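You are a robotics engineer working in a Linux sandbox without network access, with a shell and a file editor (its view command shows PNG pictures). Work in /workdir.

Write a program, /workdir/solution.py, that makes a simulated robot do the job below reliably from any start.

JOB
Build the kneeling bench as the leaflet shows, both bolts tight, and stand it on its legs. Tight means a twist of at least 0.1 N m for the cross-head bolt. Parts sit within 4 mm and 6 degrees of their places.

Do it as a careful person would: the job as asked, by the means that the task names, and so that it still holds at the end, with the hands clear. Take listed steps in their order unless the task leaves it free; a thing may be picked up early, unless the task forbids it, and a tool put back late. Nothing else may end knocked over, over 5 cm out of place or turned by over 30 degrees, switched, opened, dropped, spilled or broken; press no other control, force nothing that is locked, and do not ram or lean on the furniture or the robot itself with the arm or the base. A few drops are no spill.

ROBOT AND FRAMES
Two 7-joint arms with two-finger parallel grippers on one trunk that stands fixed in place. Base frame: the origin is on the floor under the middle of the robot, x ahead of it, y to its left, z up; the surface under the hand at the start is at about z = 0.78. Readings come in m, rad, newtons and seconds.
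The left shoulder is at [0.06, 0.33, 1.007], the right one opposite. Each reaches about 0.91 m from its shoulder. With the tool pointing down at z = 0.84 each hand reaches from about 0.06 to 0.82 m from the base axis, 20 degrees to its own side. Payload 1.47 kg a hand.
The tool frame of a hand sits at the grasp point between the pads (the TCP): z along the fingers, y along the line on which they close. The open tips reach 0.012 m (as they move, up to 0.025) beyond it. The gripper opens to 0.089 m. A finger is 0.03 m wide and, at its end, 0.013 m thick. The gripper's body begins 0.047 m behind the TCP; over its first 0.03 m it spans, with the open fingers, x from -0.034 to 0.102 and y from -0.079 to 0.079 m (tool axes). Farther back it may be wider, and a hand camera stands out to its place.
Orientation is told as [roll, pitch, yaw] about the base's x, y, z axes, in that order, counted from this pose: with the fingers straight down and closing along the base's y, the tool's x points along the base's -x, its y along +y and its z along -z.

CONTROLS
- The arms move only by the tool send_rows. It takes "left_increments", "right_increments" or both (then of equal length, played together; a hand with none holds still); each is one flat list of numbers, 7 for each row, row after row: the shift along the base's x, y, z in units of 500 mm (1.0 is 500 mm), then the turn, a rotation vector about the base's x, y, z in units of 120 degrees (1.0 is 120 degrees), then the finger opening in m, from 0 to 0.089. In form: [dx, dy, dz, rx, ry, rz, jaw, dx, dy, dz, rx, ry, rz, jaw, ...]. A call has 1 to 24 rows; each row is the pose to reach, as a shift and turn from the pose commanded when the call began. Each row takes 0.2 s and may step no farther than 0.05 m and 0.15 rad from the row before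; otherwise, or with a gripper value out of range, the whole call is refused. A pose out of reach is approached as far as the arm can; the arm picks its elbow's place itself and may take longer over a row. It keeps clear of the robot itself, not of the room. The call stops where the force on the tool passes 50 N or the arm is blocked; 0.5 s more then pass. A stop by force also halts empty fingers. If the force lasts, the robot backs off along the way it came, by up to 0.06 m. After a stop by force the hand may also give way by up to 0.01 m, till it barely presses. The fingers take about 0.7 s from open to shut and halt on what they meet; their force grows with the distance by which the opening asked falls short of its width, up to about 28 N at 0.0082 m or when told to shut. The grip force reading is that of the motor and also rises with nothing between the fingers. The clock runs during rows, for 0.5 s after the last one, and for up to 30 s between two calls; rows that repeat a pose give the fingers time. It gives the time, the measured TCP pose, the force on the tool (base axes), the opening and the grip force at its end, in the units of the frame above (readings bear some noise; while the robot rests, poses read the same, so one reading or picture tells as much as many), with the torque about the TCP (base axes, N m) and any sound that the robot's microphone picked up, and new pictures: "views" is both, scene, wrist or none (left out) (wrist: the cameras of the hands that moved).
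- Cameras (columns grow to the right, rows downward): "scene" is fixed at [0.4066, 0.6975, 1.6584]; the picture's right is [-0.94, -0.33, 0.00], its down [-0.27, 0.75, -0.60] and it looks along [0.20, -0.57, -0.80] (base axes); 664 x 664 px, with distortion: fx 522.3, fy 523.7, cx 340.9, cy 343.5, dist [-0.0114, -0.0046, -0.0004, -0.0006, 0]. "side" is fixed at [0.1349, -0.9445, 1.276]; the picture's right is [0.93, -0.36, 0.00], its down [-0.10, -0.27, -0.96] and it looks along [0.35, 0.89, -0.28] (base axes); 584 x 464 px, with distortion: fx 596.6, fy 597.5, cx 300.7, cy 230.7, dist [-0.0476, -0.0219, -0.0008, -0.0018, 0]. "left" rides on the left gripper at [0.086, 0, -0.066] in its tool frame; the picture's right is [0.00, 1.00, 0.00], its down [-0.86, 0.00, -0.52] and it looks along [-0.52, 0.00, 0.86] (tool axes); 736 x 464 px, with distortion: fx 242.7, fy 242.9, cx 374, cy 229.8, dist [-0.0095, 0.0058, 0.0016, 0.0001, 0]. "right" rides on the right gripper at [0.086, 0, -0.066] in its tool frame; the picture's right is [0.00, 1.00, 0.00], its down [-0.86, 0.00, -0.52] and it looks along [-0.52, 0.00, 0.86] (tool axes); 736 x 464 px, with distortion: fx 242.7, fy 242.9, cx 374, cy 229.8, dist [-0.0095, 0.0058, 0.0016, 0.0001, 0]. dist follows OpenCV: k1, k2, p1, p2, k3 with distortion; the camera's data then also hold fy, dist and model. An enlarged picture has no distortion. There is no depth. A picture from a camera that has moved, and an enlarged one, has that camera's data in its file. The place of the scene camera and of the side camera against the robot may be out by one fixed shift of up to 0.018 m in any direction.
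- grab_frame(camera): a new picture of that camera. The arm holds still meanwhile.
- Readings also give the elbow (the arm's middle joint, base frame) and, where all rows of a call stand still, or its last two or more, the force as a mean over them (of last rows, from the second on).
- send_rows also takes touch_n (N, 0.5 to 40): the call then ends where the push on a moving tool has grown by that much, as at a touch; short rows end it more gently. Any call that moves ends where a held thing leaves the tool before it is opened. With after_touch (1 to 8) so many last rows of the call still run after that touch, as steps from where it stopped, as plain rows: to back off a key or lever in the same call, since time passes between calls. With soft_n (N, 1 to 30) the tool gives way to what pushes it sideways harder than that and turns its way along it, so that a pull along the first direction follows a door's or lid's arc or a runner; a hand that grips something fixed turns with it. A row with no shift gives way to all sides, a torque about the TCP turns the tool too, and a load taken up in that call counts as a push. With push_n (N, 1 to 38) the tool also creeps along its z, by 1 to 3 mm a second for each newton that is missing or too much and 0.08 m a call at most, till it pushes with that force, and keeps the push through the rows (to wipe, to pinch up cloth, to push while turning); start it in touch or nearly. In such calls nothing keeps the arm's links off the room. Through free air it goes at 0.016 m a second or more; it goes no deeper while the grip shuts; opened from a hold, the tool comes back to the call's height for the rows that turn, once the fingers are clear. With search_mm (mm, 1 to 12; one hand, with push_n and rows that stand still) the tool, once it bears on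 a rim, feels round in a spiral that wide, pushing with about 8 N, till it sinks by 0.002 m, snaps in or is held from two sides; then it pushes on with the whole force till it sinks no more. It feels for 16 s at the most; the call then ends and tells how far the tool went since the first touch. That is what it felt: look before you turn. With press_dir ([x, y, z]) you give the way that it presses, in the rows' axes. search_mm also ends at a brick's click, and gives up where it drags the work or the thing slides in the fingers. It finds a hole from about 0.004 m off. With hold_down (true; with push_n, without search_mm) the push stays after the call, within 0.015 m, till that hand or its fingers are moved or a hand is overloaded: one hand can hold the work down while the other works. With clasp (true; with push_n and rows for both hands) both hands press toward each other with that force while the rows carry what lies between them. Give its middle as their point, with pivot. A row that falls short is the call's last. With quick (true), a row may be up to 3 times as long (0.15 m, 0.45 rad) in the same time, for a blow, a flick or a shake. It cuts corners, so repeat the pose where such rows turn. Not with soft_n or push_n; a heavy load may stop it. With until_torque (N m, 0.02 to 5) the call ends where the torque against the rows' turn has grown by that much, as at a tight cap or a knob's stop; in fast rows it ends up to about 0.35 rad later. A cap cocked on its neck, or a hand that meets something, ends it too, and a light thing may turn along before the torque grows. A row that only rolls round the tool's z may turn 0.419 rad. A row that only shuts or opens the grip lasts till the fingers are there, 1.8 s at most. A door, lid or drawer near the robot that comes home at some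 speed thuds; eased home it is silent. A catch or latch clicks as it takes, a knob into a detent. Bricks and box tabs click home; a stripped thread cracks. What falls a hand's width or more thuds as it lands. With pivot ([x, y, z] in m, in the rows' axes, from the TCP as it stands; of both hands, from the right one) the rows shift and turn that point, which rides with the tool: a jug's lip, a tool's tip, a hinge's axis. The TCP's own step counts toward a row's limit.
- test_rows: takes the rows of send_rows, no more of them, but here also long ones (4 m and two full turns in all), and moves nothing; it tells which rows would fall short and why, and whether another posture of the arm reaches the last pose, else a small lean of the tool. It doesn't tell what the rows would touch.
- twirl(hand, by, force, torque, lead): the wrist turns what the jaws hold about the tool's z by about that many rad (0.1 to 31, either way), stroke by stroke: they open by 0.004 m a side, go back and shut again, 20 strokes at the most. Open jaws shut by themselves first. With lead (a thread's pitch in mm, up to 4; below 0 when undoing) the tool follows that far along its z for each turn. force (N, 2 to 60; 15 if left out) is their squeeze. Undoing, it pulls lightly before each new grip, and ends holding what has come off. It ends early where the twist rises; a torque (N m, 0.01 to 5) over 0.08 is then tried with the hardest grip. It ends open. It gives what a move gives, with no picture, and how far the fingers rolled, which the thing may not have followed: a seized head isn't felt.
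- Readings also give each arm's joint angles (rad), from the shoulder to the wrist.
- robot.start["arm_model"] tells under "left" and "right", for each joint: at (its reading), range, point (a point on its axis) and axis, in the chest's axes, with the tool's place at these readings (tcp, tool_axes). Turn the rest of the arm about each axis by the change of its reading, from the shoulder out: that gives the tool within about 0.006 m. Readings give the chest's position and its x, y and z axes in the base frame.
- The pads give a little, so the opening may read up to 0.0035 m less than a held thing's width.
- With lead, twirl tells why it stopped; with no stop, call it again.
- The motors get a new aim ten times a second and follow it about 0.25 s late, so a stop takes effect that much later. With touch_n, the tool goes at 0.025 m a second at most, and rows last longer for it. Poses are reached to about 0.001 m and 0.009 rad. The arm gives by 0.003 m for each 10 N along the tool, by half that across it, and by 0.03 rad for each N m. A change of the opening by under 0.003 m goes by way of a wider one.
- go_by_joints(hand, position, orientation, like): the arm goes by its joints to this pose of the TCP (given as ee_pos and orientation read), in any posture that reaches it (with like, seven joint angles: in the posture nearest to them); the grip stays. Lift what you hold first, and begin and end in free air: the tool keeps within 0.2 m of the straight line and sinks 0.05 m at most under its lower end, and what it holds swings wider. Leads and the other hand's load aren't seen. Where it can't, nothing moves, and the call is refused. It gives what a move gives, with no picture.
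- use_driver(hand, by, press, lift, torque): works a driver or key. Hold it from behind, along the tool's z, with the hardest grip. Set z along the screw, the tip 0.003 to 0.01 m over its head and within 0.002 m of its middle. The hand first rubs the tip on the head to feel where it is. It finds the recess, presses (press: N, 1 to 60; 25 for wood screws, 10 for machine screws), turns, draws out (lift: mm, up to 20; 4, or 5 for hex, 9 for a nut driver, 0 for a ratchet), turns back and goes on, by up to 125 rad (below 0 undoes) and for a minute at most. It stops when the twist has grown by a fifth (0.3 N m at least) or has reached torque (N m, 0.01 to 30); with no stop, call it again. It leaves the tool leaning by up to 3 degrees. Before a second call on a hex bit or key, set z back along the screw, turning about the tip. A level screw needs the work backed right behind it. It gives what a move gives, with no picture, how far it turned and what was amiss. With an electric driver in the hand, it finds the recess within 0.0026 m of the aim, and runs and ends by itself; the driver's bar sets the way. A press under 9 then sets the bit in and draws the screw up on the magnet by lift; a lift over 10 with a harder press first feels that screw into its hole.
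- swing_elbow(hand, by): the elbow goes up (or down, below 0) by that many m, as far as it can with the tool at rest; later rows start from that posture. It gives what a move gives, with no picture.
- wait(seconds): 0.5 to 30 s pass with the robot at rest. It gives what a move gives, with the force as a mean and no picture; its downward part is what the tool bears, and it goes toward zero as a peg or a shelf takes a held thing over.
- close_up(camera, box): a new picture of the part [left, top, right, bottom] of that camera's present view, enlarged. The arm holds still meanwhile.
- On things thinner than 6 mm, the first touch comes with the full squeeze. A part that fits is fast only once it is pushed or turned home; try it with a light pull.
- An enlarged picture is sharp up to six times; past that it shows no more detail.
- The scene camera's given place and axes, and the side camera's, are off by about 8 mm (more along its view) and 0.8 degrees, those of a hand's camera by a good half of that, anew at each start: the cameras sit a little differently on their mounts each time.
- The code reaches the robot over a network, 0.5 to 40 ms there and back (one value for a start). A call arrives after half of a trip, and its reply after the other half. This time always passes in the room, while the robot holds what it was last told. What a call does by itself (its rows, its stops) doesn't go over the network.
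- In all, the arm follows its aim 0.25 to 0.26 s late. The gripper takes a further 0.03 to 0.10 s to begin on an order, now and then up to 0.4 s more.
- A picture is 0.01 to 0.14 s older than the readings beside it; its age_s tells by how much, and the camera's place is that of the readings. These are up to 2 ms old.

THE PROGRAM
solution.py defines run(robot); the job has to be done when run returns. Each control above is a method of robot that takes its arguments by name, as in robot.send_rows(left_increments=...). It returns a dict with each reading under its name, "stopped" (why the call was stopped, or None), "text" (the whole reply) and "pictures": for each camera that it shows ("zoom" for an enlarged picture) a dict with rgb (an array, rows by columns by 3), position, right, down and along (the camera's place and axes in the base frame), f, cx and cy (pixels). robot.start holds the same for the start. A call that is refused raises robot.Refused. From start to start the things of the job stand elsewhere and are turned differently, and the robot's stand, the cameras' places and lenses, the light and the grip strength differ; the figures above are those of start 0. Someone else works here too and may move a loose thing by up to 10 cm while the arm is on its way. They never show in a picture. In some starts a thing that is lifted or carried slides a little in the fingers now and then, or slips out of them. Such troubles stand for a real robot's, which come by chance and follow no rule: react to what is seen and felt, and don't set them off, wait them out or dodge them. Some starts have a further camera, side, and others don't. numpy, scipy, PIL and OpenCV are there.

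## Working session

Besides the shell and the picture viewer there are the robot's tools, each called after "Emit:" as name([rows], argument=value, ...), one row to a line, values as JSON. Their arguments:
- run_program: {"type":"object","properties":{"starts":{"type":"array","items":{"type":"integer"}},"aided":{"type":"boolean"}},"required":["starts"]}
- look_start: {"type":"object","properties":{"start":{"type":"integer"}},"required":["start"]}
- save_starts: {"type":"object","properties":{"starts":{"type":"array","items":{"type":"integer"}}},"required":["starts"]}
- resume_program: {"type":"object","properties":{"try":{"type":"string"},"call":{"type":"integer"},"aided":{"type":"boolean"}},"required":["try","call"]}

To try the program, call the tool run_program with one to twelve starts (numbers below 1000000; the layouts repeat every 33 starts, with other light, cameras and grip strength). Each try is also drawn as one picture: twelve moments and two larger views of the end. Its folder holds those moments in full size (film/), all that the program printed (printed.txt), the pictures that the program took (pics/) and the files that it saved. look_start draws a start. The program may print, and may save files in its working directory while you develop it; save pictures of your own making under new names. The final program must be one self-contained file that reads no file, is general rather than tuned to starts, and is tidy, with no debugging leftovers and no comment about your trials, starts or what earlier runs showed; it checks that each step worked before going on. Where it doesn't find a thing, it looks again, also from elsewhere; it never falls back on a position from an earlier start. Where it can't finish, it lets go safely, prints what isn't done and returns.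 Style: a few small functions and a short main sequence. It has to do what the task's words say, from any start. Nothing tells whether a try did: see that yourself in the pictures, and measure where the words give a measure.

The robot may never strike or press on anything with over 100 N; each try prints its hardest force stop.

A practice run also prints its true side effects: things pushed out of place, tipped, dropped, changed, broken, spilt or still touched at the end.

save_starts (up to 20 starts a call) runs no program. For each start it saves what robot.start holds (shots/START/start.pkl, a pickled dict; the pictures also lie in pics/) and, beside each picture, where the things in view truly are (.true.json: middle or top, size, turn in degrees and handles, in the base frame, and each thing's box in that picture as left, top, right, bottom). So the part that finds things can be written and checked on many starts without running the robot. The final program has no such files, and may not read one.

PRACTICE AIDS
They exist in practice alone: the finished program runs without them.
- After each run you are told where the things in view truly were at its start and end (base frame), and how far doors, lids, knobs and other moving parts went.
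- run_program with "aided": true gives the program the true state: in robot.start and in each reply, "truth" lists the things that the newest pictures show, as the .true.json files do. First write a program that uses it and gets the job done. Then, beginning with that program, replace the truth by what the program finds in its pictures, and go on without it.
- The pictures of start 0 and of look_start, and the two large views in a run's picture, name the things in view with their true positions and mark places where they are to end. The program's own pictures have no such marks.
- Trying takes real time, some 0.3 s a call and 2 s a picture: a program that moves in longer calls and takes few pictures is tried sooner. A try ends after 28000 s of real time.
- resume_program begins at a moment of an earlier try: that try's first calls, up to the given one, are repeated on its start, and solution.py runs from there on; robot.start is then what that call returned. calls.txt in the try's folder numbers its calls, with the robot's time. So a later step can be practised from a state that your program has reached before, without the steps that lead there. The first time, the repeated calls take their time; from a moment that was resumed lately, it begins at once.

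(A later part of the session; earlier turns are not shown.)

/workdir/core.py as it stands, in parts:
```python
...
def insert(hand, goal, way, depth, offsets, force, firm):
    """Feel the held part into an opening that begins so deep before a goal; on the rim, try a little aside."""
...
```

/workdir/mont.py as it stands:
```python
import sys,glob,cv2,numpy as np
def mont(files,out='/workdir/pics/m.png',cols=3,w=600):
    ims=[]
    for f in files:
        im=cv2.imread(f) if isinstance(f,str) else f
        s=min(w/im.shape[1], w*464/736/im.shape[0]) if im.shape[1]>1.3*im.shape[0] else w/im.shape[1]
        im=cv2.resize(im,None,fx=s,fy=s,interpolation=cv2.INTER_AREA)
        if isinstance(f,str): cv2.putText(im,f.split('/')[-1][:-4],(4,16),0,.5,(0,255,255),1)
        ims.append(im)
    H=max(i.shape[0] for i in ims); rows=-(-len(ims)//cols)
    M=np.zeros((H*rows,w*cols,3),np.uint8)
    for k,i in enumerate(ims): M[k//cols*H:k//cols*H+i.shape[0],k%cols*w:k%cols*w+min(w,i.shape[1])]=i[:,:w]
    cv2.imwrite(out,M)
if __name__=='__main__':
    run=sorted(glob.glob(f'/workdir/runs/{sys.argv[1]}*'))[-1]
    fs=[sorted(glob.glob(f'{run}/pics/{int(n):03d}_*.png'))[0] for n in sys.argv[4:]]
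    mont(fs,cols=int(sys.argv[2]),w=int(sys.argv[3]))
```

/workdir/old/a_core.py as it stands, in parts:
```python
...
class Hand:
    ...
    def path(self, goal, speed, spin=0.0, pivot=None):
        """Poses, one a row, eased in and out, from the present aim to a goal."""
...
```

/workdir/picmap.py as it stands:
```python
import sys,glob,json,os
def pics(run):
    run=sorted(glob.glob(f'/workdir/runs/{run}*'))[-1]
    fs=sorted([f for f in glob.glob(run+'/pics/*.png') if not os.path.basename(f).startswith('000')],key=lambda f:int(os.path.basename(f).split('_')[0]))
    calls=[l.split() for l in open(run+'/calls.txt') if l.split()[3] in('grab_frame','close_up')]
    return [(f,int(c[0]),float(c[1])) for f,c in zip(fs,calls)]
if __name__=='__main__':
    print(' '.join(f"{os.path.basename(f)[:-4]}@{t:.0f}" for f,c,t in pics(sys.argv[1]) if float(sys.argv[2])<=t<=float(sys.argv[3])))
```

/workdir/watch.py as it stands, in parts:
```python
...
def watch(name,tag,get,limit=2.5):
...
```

View /workdir/pics/m2.png

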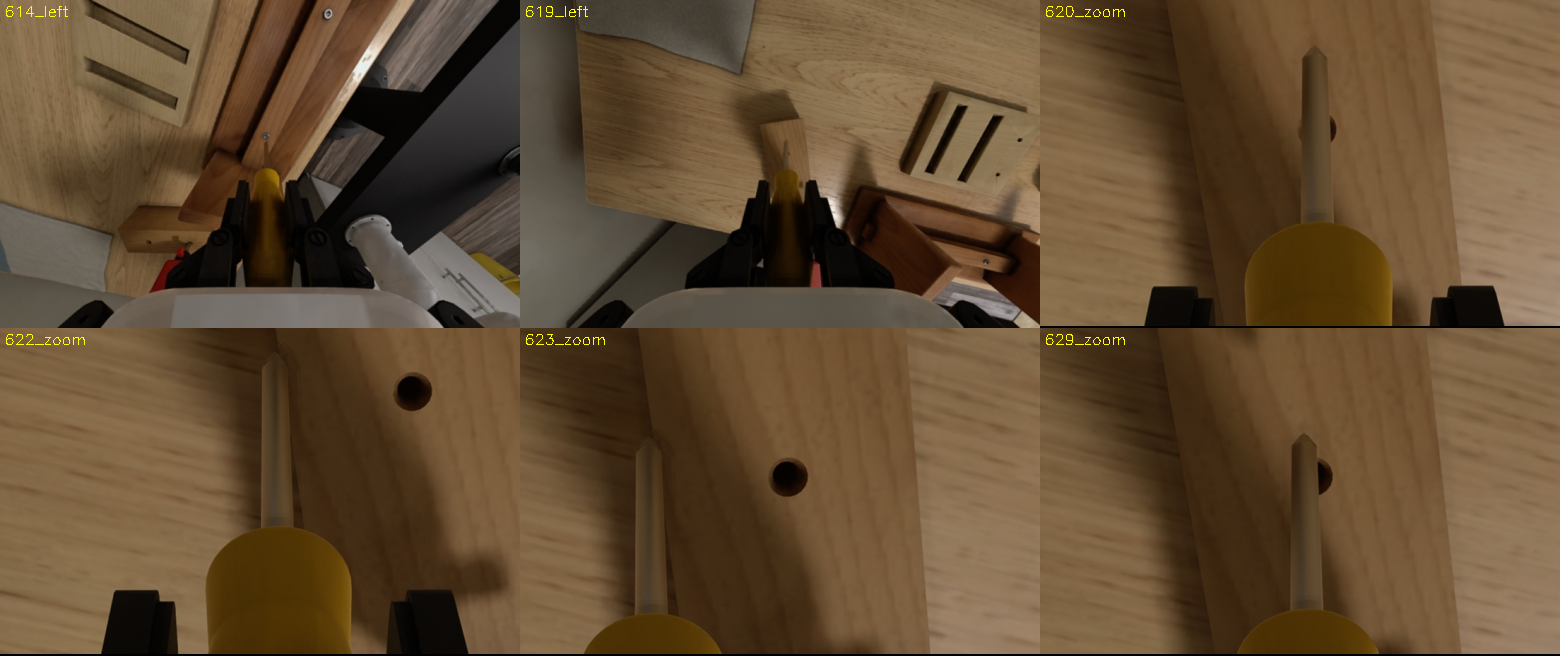

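View /workdir/pics/m.png

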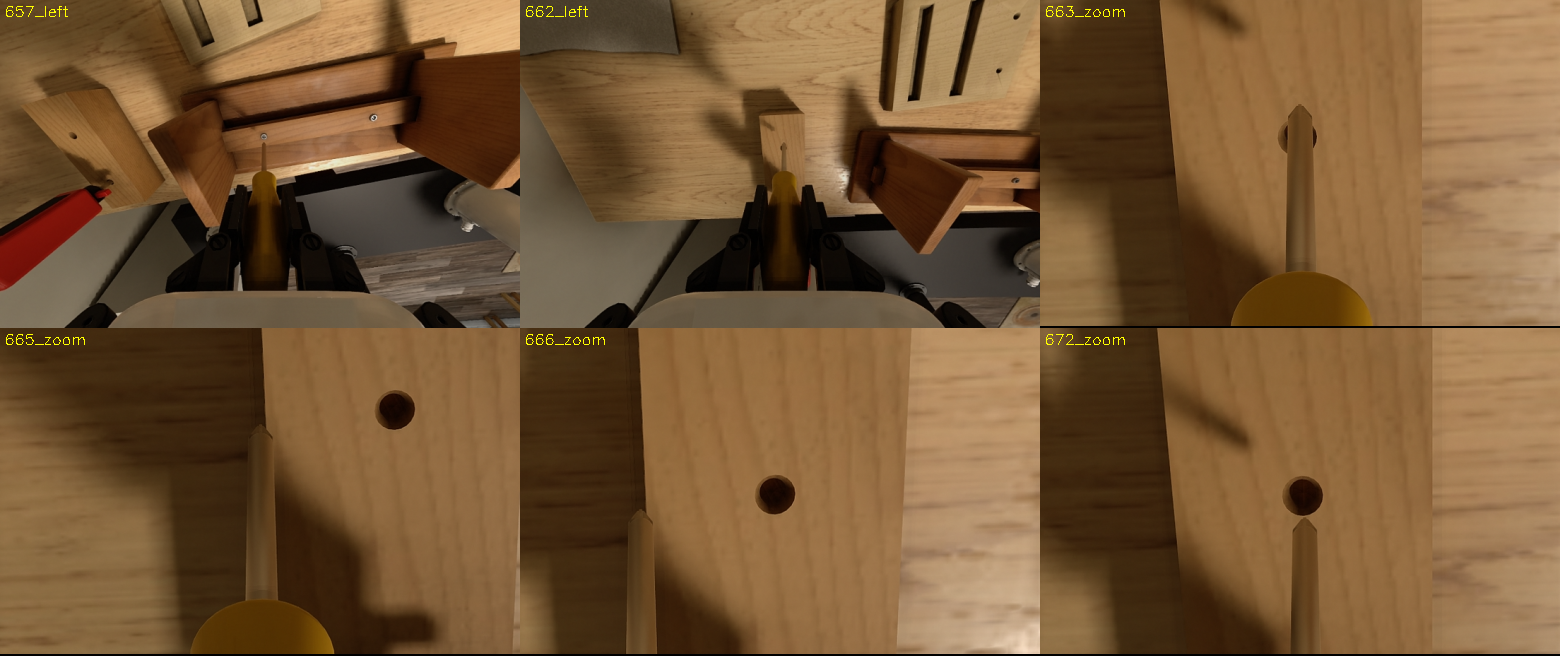

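```bash
cd /workdir && python picmap.py 049_start175 500 835; python picmap.py 049_start171 520 700
```

```text
415_left@506 416_zoom@506 419_left@513 420_left@514 421_zoom@514 427_zoom@520 428_zoom@520 430_zoom@522 431_zoom@522 433_zoom@523 434_zoom@523 506_left@655 507_zoom@655 512_left@663 513_left@663 514_zoom@663 520_zoom@670 521_zoom@671 523_zoom@672 524_zoom@672 526_zoom@673 527_zoom@673 614_left@831 615_zoom@831
409_zoom@521 410_zoom@521 504_left@699 505_left@700 506_zoom@700
```

```bash
cd /workdir && python mont.py 049_start175 4 390 416 421 427 433 507 514 520 526 615 620 686 692 && cp pics/m.png pics/m2.png && python mont.py 049_start171 4 390 406 409 506 512 528 534 556 561 567 573 658 663
```

```text
(no output)
```

View /workdir/pics/m2.png

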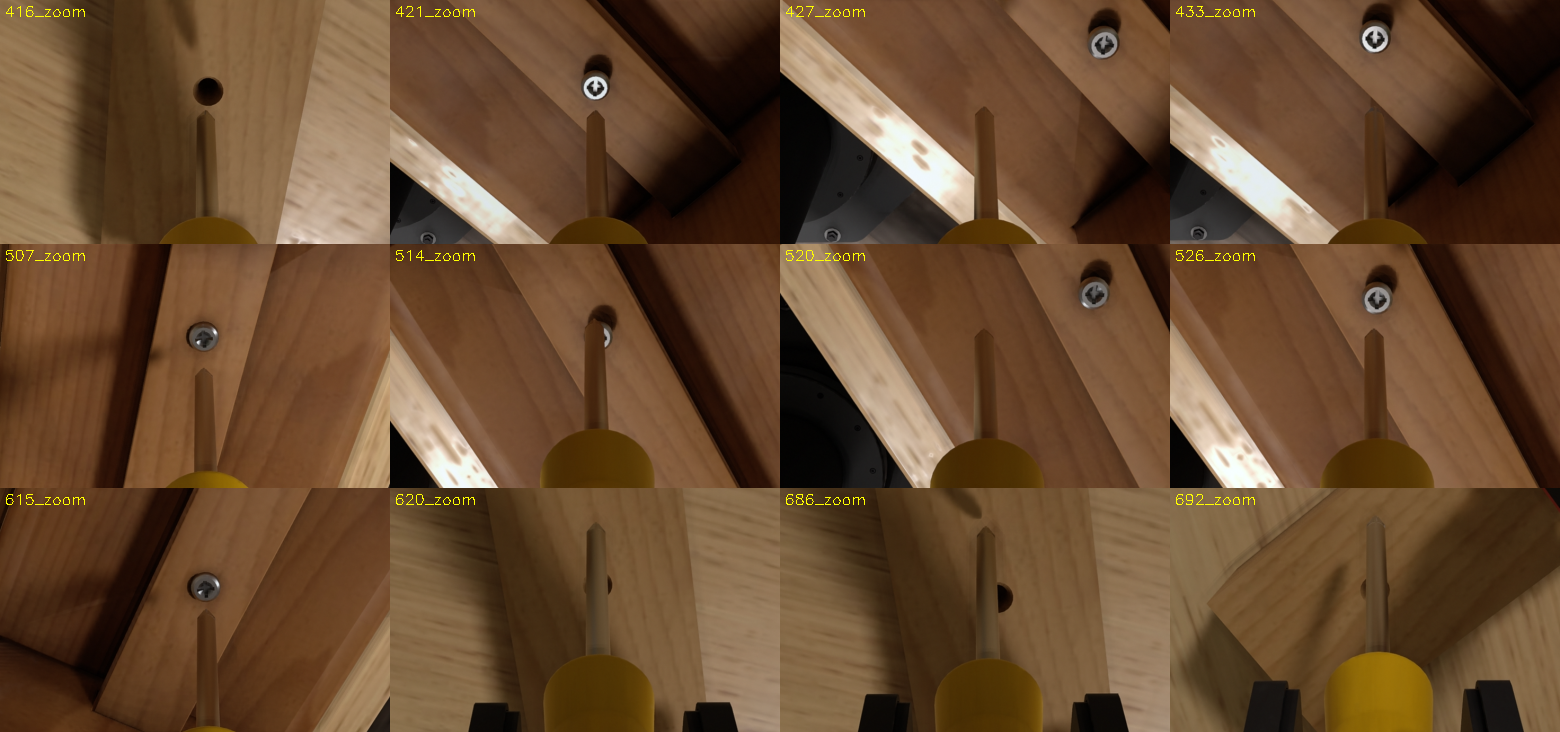

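View /workdir/pics/m.png

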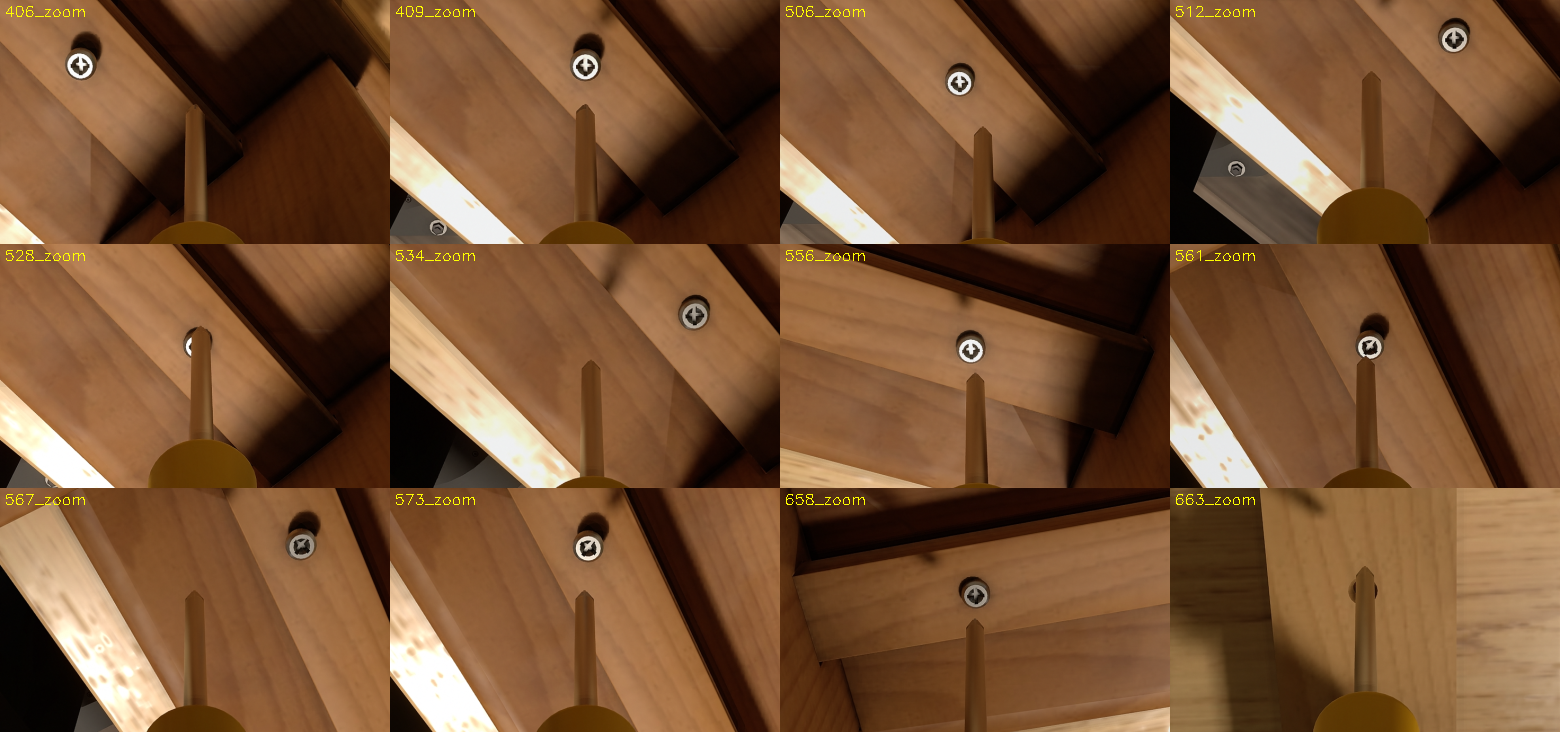

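```bash
cd /workdir && cat t_h.py; ls runs/04[5-8]*/rec/*held_driver* | wc -l; ls runs/04[5-8]*/rec/*bit_driver* | wc -l; grep -n "^DRIVER = " -A1 old/src_2300/b_parts.py old/src_2335/b_parts.py; grep -h "held driver" runs/048*/log.txt | cut -c1-170 | head -60
```

```text
from recs import *
import sys,inspect as I
src=I.getsource(core.sight_held)
def variant(top,shaft,doubt):
    E=np.concatenate([rod((0.0117, 0.0892), (0.0117, 0.1), without=1), rod((0.0108, 0.106), (0.0135, 0.13), *top, without=-1)])
    K=DRIVER._replace(looks=DRIVER.looks._replace(edges=E))
    core.with_riders=(lambda rig,p:[p]+[o for o in rig.parts if o.carrier is p]) if shaft else (lambda rig,p:[p])
    exec(src.replace('else 0.09','else %f'%doubt),vars(core)); errs=[]
    for f in FS:
        r=load(f); p=r['part']; h=r['hand']; V=list(r['views']); h.look=lambda *a:V.pop(0); p.kind=K
        try: e0,_,t=terr(r)
        except ValueError: continue
        try: core.sight_held(h)
        except Trouble as e: pass
        errs.append(length(terr(r)[0]))
    errs=np.array(errs); print(top,shaft,doubt,'n',len(errs),'mean %.1f >3: %d >5: %d >8: %d'%(errs.mean(),(errs>3).sum(),(errs>5).sum(),(errs>8).sum()),flush=True)
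FS=[f for f in files('held_driver','048') if not('start85' in f and int(f.split('/')[-1][:3])>52)]
A=((0.0145, 0.168), (0.0138, 0.185), (0.011, 0.19)); B=((0.0145, 0.165), (0.0125, 0.186), (0.0095, 0.19)); C=((0.0143, 0.165), (0.0130, 0.185), (0.0100, 0.189))
if __name__=='__main__':
  for v in [(A,0,.02),(B,0,.02),(A,1,.02),(B,1,.02),(B,1,.04),(C,1,.02)][int(sys.argv[1])::2]: variant(*v)
186
113
old/src_2300/b_parts.py:110:DRIVER = Kind("driver", [box(0.0125, 0.0125, (0.09, 0.19))], Looks(HANDLE_EDGES, 0, YELLOW),
old/src_2300/b_parts.py-111-              24, (0, 0, 0), (0.001, 0.02, 0.15), lying((0.011, 1.53)))
--
old/src_2335/b_parts.py:111:DRIVER = Kind("driver", [box(0.0125, 0.0125, (0.09, 0.19))], Looks(HANDLE_EDGES, 0, YELLOW),
old/src_2335/b_parts.py-112-              24, (0, 0, 0), (0.001, 0.02, 0.15), lying((0.011, 1.53)))
283 382.9 #42 held driver moved 1.5 err [-0.3 -0.6 -0.5] yaw 38.8/35.0 tilt 1.9/1 q [0.56, 0.62] max 0.69 
288 390.1 #44 held driver moved 1.2 err [ 0.   0.1 -0.2] yaw 45.0/47.0 tilt 0.4/2 q [0.62, 0.66] max 0.69 
380 545.8 #46 held driver moved 2.3 err [0.2 0.3 0.5] yaw -32.3/-32.0 tilt 2.4/1 q [0.51, 0.52] max 0.69 
385 551.3 #48 held driver moved 1.6 err [0.1 0.3 0.2] yaw 59.9/60.0 tilt 0.3/3 q [0.58, 0.66] max 0.74 
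479 708.5 #50 held driver moved 3.8 err [0.1 0.4 1.3] yaw -52.0/-52.0 tilt 3.4/1 q [0.45, 0.44] max 0.65 
484 715.7 #51 held driver moved 0.8 err [0.5 0.1 0.3] yaw 24.1/24.0 tilt 0.7/4 q [0.66, 0.69] max 0.71 
365 523.7 #42 held driver moved 1.5 err [-0.6 -0.4 -0.6] yaw 14.2/1.0 tilt 0.3/1 q [0.61, 0.61] max 0.68 
370 530.9 #44 held driver moved 0.9 err [-1.1 -0.2 -0.3] yaw 14.7/1.0 tilt 1.0/1 q [0.56, 0.66] max 0.67 
435 636.8 #47 held driver moved 5.1 err [-0.8 -0.3 -1.3] yaw 14.7/13.0 tilt 4.0/4 q [0.45, 0.57] max 0.63 
482 701.5 #49 held driver moved 2.3 err [ 1.2 -0.1 -2.4] yaw -143.8/-144.0 tilt 0.4/1 q [0.51, 0.68] max 0.68 
488 710.0 #51 held driver moved 1.2 err [-0.7  0.1 -1.5] yaw 30.1/30.0 tilt 1.0/1 q [0.55, 0.64] max 0.66 
581 874.5 #53 held driver moved 4.0 err [-1.3  0.7 -2.9] yaw -23.0/-23.0 tilt 4.6/0 q [0.51, 0.63] max 0.67 
586 881.8 #54 held driver moved 0.6 err [-1.  -0.2 -2.4] yaw -15.6/-16.0 tilt 0.4/4 q [0.58, 0.59] max 0.61 
338 490.7 #42 held driver moved 9.9 err [-4.6 -1.  -8.8] yaw 14.0/3.0 tilt 5.4/1 q [0.64, 0.64] max 0.66 
344 500.3 #44 held driver moved 0.0 err [-2.9 -2.3 -9.3] yaw 45.1/34.0 tilt 0.1/6 q [0.59, 0.59] max 0.65 
348 504.9 #45 held driver moved 10.1 err [-0.2 -0.2 -0.3] yaw 45.1/34.0 tilt 2.6/6 q [0.6, 0.61] max 0.68 
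353 509.4 #47 held driver moved 0.0 err [ 0.1  0.2 -0.6] yaw 44.9/34.0 tilt 0.4/3 q [0.63, 0.63] max 0.66 
442 659.0 #49 held driver moved 7.9 err [ 2.9  2.  -5.3] yaw -140.8/-141.0 tilt 7.1/1 q [0.45, 0.67] max 0.67 
449 669.1 #51 held driver moved 7.0 err [0.5 0.4 0. ] yaw 45.0/45.0 tilt 4.0/9 q [0.58, 0.6] max 0.68 
541 827.8 #53 held driver moved 7.2 err [ 0.2  2.1 -3.6] yaw -86.5/-86.0 tilt 7.8/1 q [0.39, 0.65] max 0.65 
545 833.9 #54 held driver moved 0.0 err [-1.6  0.3 -3.6] yaw -1.2/-1.0 tilt 0.3/9 q [0.6, 0.6] max 0.67 
620 908.9 #56 held driver moved 14.0 err [3.6 0.4 9.5] yaw -1.2/-1.0 tilt 6.7/9 q [0.6, 0.6] max 0.67 
623 910.7 #57 held driver moved 13.3 err [-1.8  0.1 -3.6] yaw -1.1/-1.0 tilt 5.6/3 q [0.62, 0.63] max 0.65 
344 498.8 #42 held driver moved 0.9 err [-1.  -0.1 -1. ] yaw 33.4/34.0 tilt 2.0/1 q [0.63, 0.67] max 0.69 
349 505.6 #44 held driver moved 1.1 err [-0.  -0.2 -0.5] yaw 45.0/46.0 tilt 0.3/3 q [0.62, 0.63] max 0.69 
396 576.6 #47 held driver moved 5.5 err [-3.6 -1.6 -7.4] yaw 44.9/45.0 tilt 5.9/2 q [0.44, 0.63] max 0.63 
430 624.9 #50 held driver moved 4.4 err [0.6 0.3 0.3] yaw 45.1/45.0 tilt 2.1/3 q [0.45, 0.62] max 0.68 
488 713.6 #52 held driver moved 3.7 err [ 0.2 -0.2  0.4] yaw -117.3/-117.0 tilt 2.6/2 q [0.44, 0.65] max 0.68 
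494 722.6 #54 held driver moved 0.6 err [0.5 0.  0.4] yaw 60.1/60.0 tilt 0.4/4 q [0.65, 0.7] max 0.73 
585 877.1 #56 held driver moved 2.5 err [ 0.6 -0.  -0.1] yaw 43.0/43.0 tilt 3.0/1 q [0.42, 0.71] max 0.72 
590 883.9 #57 held driver moved 0.0 err [-0.1 -0.3 -0.2] yaw 33.5/34.0 tilt 0.0/4 q [0.66, 0.67] max 0.68 
332 477.6 #42 held driver moved 7.2 err [-3.3 -1.  -6.4] yaw 15.6/2.0 tilt 5.2/0 q [0.59, 0.57] max 0.61 
337 485.4 #44 held driver moved 5.5 err [-0.7 -1.1 -1.5] yaw 44.6/31.0 tilt 0.3/5 q [0.56, 0.57] max 0.61 
363 513.9 #47 held driver moved 7.5 err [-1.6 -2.  -3.7] yaw 44.6/36.0 tilt 6.1/0 q [0.4, 0.6] max 0.62 
463 685.9 #49 held driver moved 7.8 err [-0.6  2.  -4.3] yaw -63.7/-64.0 tilt 6.9/2 q [0.4, 0.61] max 0.61 
469 693.9 #51 held driver moved 1.2 err [-0.4 -1.6 -3.3] yaw 75.4/75.0 tilt 1.7/9 q [0.58, 0.59] max 0.61 
571 889.0 #53 held driver moved 6.6 err [-0.5  0.3 -1. ] yaw -13.0/-13.0 tilt 6.2/3 q [0.34, 0.58] max 0.61 
575 895.2 #54 held driver moved 10.6 err [2.9 0.4 9. ] yaw 0.8/1.0 tilt 5.7/10 q [0.56, 0.56] max 0.67 
328 483.1 #42 held driver moved 1.6 err [-0.5  0.5 -1.4] yaw -17.3/-27.0 tilt 0.5/1 q [0.63, 0.64] max 0.67 
335 493.4 #44 held driver moved 0.8 err [-0.4 -0.2 -1.4] yaw 30.3/21.0 tilt 1.0/1 q [0.7, 0.69] max 0.71 
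428 649.8 #46 held driver moved 0.0 err [-0.1  0.1  0.6] yaw -47.1/-47.0 tilt 1.0/2 q [0.68, 0.68] max 0.68 
433 655.3 #48 held driver moved 1.4 err [-0.4 -0.5 -1.2] yaw 45.0/45.0 tilt 2.7/1 q [0.55, 0.67] max 0.69 
535 841.6 #51 held driver moved 4.7 err [-3.  -2.7 -8.1] yaw 45.1/45.0 tilt 4.3/2 q [0.44, 0.7] max 0.7 
539 846.2 #52 held driver moved 10.1 err [-0.7  0.4  0.6] yaw 45.3/45.0 tilt 1.0/2 q [0.57, 0.6] max 0.7 
543 848.3 #54 held driver moved 0.8 err [-0.3  1.2  1.3] yaw 44.9/45.0 tilt 0.3/3 q [0.6, 0.69] max 0.71 
572 875.1 #56 held driver moved 2.3 err [-0.3  0.4 -0.4] yaw 3.9/4.0 tilt 4.5/1 q [0.45, 0.67] max 0.68 
577 881.9 #57 held driver moved 0.0 err [-0.3  0.4  0. ] yaw -17.1/-17.0 tilt 0.3/4 q [0.65, 0.65] max 0.66 
369 582.5 #49 held driver moved 9.0 err [-3.7  0.9 -7.6] yaw -10.4/-20.0 tilt 4.8/1 q [0.67, 0.67] max 0.67 
374 590.2 #51 held driver moved 0.0 err [-2.2 -1.9 -8.3] yaw 45.0/36.0 tilt 0.2/5 q [0.62, 0.62] max 0.69 
378 594.8 #52 held driver moved 0.0 err [-2.  -2.5 -8.4] yaw 45.0/36.0 tilt 0.2/5 q [0.63, 0.63] max 0.68 
383 599.7 #54 held driver moved 0.0 err [-2.9 -2.5 -7.6] yaw 45.0/36.0 tilt 0.3/5 q [0.62, 0.62] max 0.66 
488 786.1 #57 held driver moved 11.5 err [1.8 1.5 4.2] yaw 45.0/45.0 tilt 2.0/3 q [0.44, 0.69] max 0.72 
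517 812.9 #59 held driver moved 3.8 err [ 1.5 -1.   4.2] yaw -29.4/-29.0 tilt 1.7/1 q [0.49, 0.71] max 0.73 
522 817.7 #61 held driver moved 0.6 err [1.3 1.8 4.3] yaw 45.3/45.0 tilt 1.4/2 q [0.69, 0.72] max 0.73 
603 951.6 #64 held driver moved 2.8 err [-1.2 -0.3 -3. ] yaw 45.2/45.0 tilt 2.3/2 q [0.42, 0.73] max 0.73 
646 1005.5 #66 held driver moved 4.9 err [ 1.8  1.4 -3.5] yaw -138.4/-138.0 tilt 3.1/1 q [0.52, 0.67] max 0.67 
651 1012.8 #67 held driver moved 0.0 err [-1.9  1.3 -2.6] yaw -24.9/-25.0 tilt 0.4/3 q [0.64, 0.66] max 0.66 
261 354.6 #40 held driver moved 11.0 err [ 1.8  4.  -2.6] yaw -117.7/-55.0 tilt 9.4/1 q [0.28, 0.4] max 0.54 
267 366.7 #42 held driver moved 1.8 err [-0.9 -2.7 -3.2] yaw 59.8/123.0 tilt 3.6/10 q [0.58, 0.56] max 0.64 
362 576.6 #44 held driver moved 5.6 err [-1.8  2.6 -2.3] yaw -60.0/0.0 tilt 3.3/1 q [0.45, 0.57] max 0.65 
```

```bash
cd /workdir && python picmap.py 049_start169 380 900; python picmap.py 049_start182 170 480
```

```text
313_right@403 314_zoom@404 315_zoom@404 316_zoom@404 328_right@424 329_zoom@424 341_right@440 342_zoom@440 343_zoom@440 344_zoom@440 363_right@468 364_zoom@468 365_zoom@468 366_zoom@468 372_left@484 373_zoom@484 381_left@491 382_zoom@492 385_left@497 386_left@498 387_zoom@498 432_left@540 433_zoom@540 436_left@541 437_left@541 438_zoom@541 491_left@591 492_zoom@591 494_left@592 495_left@593 496_zoom@593 505_left@605 506_zoom@605 507_zoom@606 508_zoom@606 511_left@612 512_zoom@612 520_left@621 521_zoom@621 524_left@626 525_left@626 526_zoom@626 549_left@650 550_zoom@650 551_zoom@650 552_zoom@651 555_left@656 556_zoom@656 563_left@666 564_zoom@666 569_left@674 570_left@674 571_zoom@674 577_zoom@681 578_zoom@681 580_zoom@683 581_zoom@683 583_zoom@684 584_zoom@684 618_left@745 619_left@746 620_zoom@746 626_zoom@752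 627_zoom@752 629_zoom@754 630_zoom@754 632_zoom@755 633_zoom@755 696_left@869 697_zoom@869 701_left@876 703_left@879 704_zoom@879 705_zoom@880 706_zoom@880 709_left@883 710_zoom@883 716_zoom@890 717_zoom@890 719_zoom@891 720_zoom@891 722_zoom@892 723_zoom@892 724_left@893 725_zoom@893 728_left@895 729_left@896 730_zoom@896
142_right@174 143_zoom@174 151_right@183 152_zoom@183 158_right@192 159_right@192 160_zoom@192 170_right@203 171_zoom@203 180_right@214 181_zoom@214 187_right@220 188_zoom@220 189_zoom@220 190_zoom@220 196_left@233 197_zoom@233 204_left@241 205_zoom@241 211_left@253 212_left@253 213_zoom@253 225_right@275 226_zoom@275 232_right@283 233_zoom@283 241_right@301 242_zoom@301 245_right@303 246_zoom@303 250_right@311 251_zoom@311 252_zoom@311 253_zoom@311 257_right@320 258_zoom@320 264_right@327 265_zoom@327 277_right@357 278_zoom@357 308_left@387 309_zoom@387 310_zoom@388 311_zoom@388 319_right@403 320_zoom@403 323_right@407 324_zoom@407
```

View /workdir/runs/049_start182/film.png

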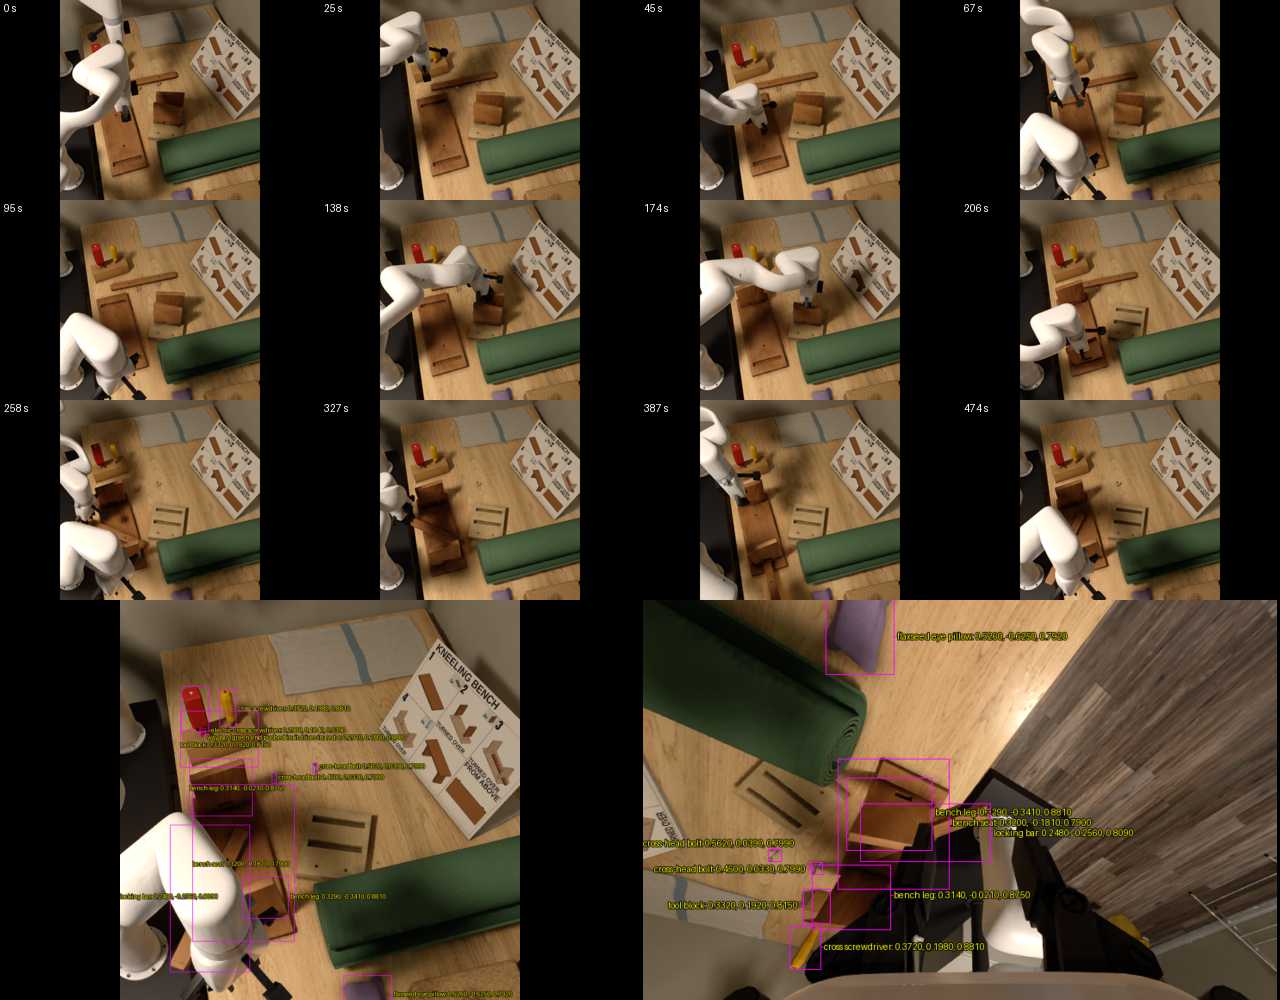

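```bash
cd /workdir && python mont.py 049_start182 4 390 170 171 180 181 187 232 241 250 277 278 308 323 && cp pics/m.png pics/m2.png && python mont.py 049_start169 4 390 382 387 433 438 492 496 505 506 526 549 550 723; sed -n '150,316p' runs/049_start182/calls.txt | awk '{printf "%s:%s%s ",$1,$2,substr($4,1,2)}'
```

```text
150:208.8se 151:209.5se 152:211.5se 153:213.2se 154:214.1se 155:214.1gr 156:214.1cl 157:215.6se 158:216.5se 159:218.2se 160:219.9se 161:219.9gr 162:219.9cl 163:220.2cl 164:220.3cl 165:224.8se 166:226.9se 167:228.1se 168:232.7se 169:232.7gr 170:232.7cl 171:233.5se 172:234.2se 173:237.6se 174:238.2se 175:239.2se 176:240.9se 177:240.9gr 178:240.9cl 179:245.3se 180:247.7se 181:250.0se 182:252.6se 183:252.6gr 184:252.7gr 185:252.8cl 186:256.1se 187:257.0se 188:258.5se 189:260.6se 190:262.7se 191:265.0se 192:266.2se 193:271.5se 194:275.0se 195:275.0gr 196:275.1cl 197:276.0se 198:279.3se 199:280.0se 200:281.1se 201:282.6se 202:282.6gr 203:282.7cl 204:288.6se 205:289.7se 206:293.1se 207:295.6se 208:298.1se 209:300.8se 210:300.8gr 211:300.8cl 212:301.6se 213:302.9se 214:302.9gr 215:302.9cl 216:310.0se 217:310.9se 218:310.9gr 219:311.0cl 220:311.2cl 221:311.2cl 222:312.5se 223:317.8se 224:320.1se 225:320.1gr 226:320.1cl 227:323.6se 228:324.4se 229:325.3se 230:326.8se 231:326.8gr 232:326.8cl 233:334.7se 234:337.2se 235:338.3sw 236:340.8se 237:343.5se 238:346.0se 239:348.7se 240:351.2se 241:353.9se 242:356.6se 243:356.6gr 244:356.6cl 245:360.7se 246:361.4se 247:362.1se 248:363.5se 249:364.2se 250:364.9se 251:365.6se 252:367.1se 253:367.8se 254:368.5se 255:369.9se 256:370.6se 257:371.3se 258:372.0se 259:373.5se 260:374.2se 261:374.9se 262:375.6se 263:377.1se 264:377.8se 265:378.5se 266:379.2se 267:380.9se 268:381.6se 269:382.8sw 270:383.5se 271:387.4se 272:387.4gr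 273:387.4cl 274:387.6cl 275:387.7cl 276:390.6se 277:392.9se 278:395.3se 279:397.6se 280:399.7se 281:400.9sw 282:403.2se 283:403.2gr 284:403.2cl 285:404.5sw 286:407.0se 287:407.0gr 288:407.0cl 289:425.7se 290:431.0se 291:435.9se 292:436.6se 293:437.6se 294:438.3se 295:439.5se 296:440.2se 297:441.1se 298:441.8se 299:442.8se 300:443.5se 301:444.4se 302:445.2se 303:446.1se 304:446.8se 305:447.9se 306:448.6se 307:453.9se 308:454.9se 309:455.8se 310:459.2se 311:461.8se 312:464.3se 313:466.8se 314:469.3se 315:471.8se 316:474.3se 
```

View /workdir/pics/m2.png

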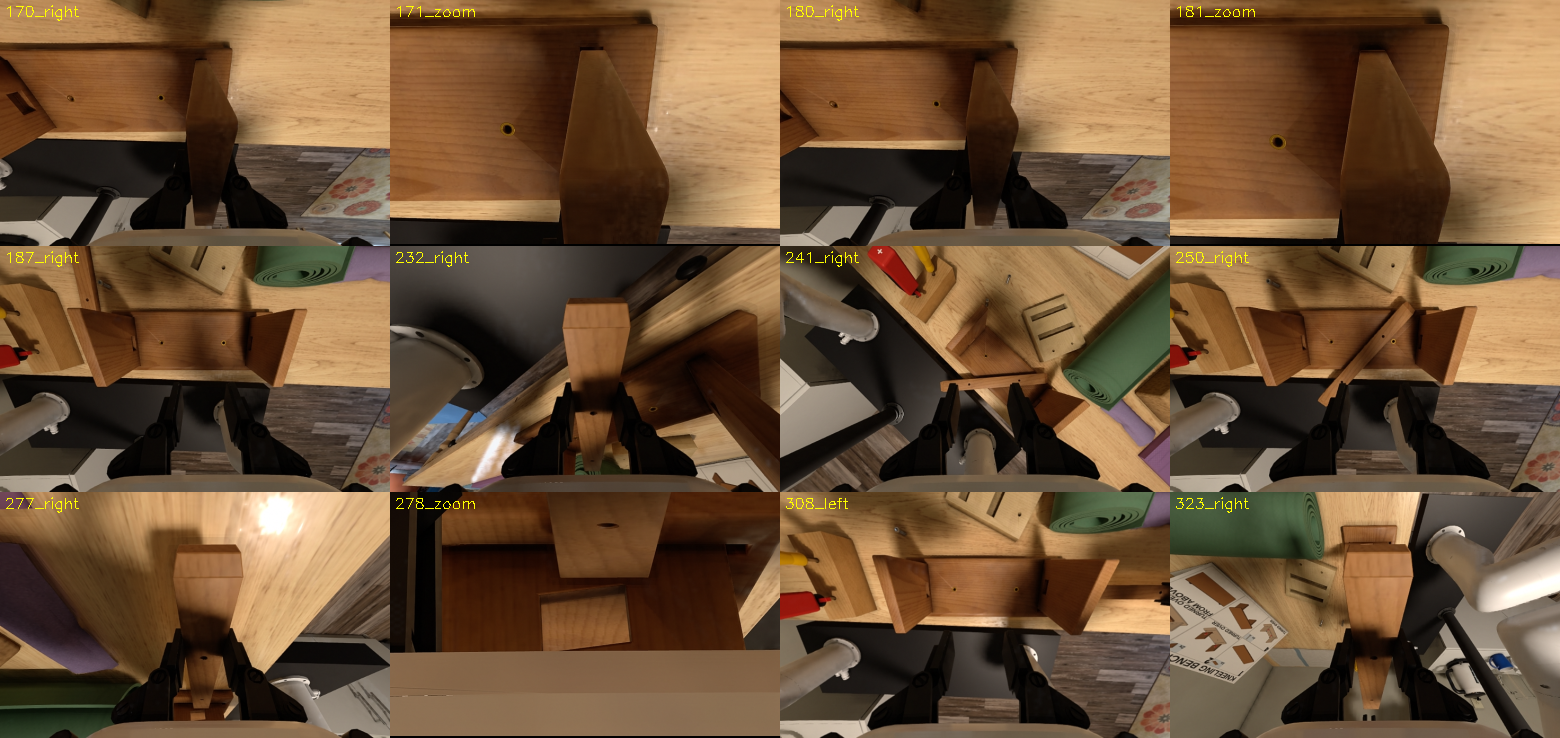

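View /workdir/pics/m.png

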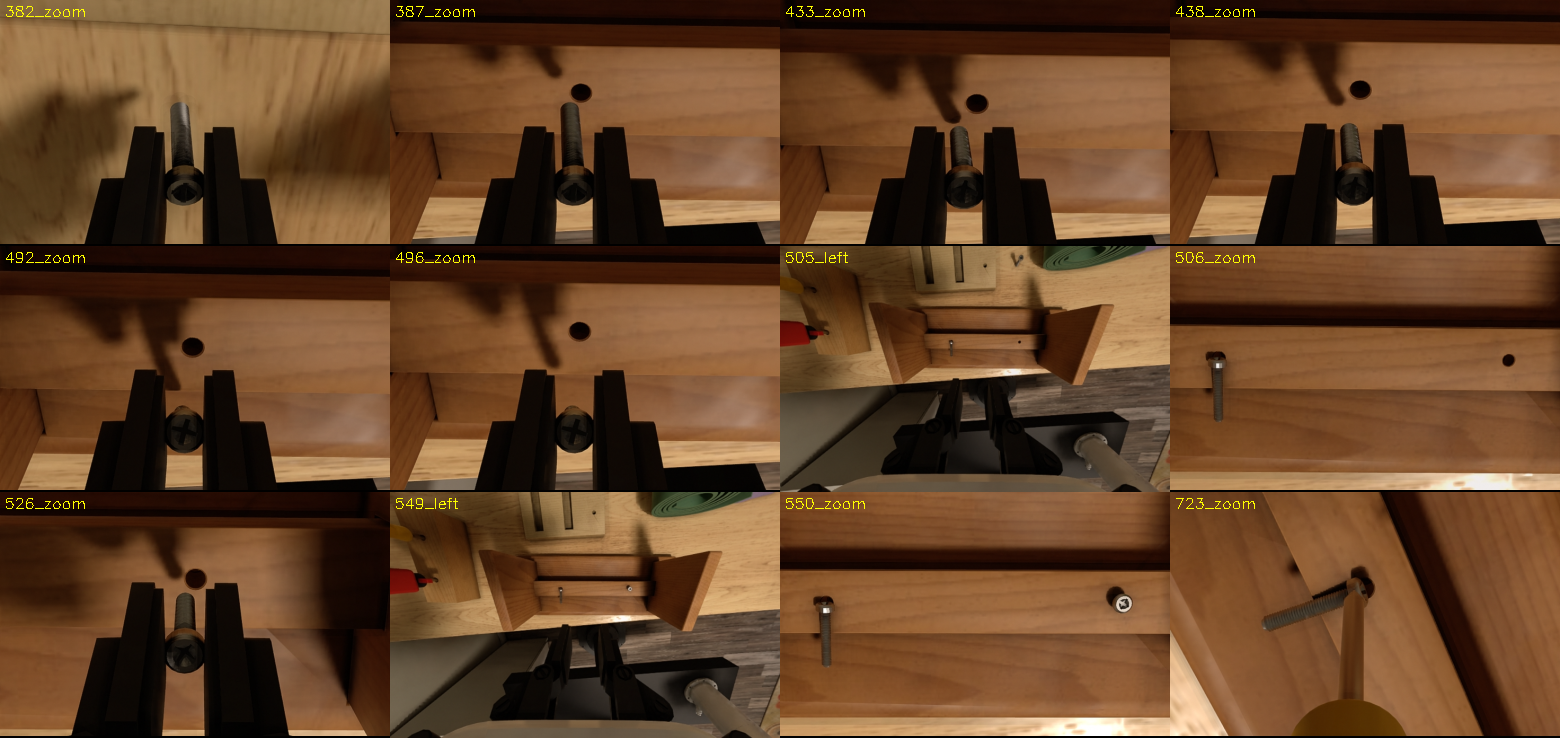

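```bash
cd /workdir && cp -r src old/src_0130 && cp solution.py old/solution_049.py && cat > solution.py <<'EOF'
import sys; sys.path.insert(0,'/workdir')
import hooks, watch
watch.LIMIT[0]={165:3,169:3,182:3,173:1}[hooks.START]
from spy import run
EOF
```

```text
(no output)
```

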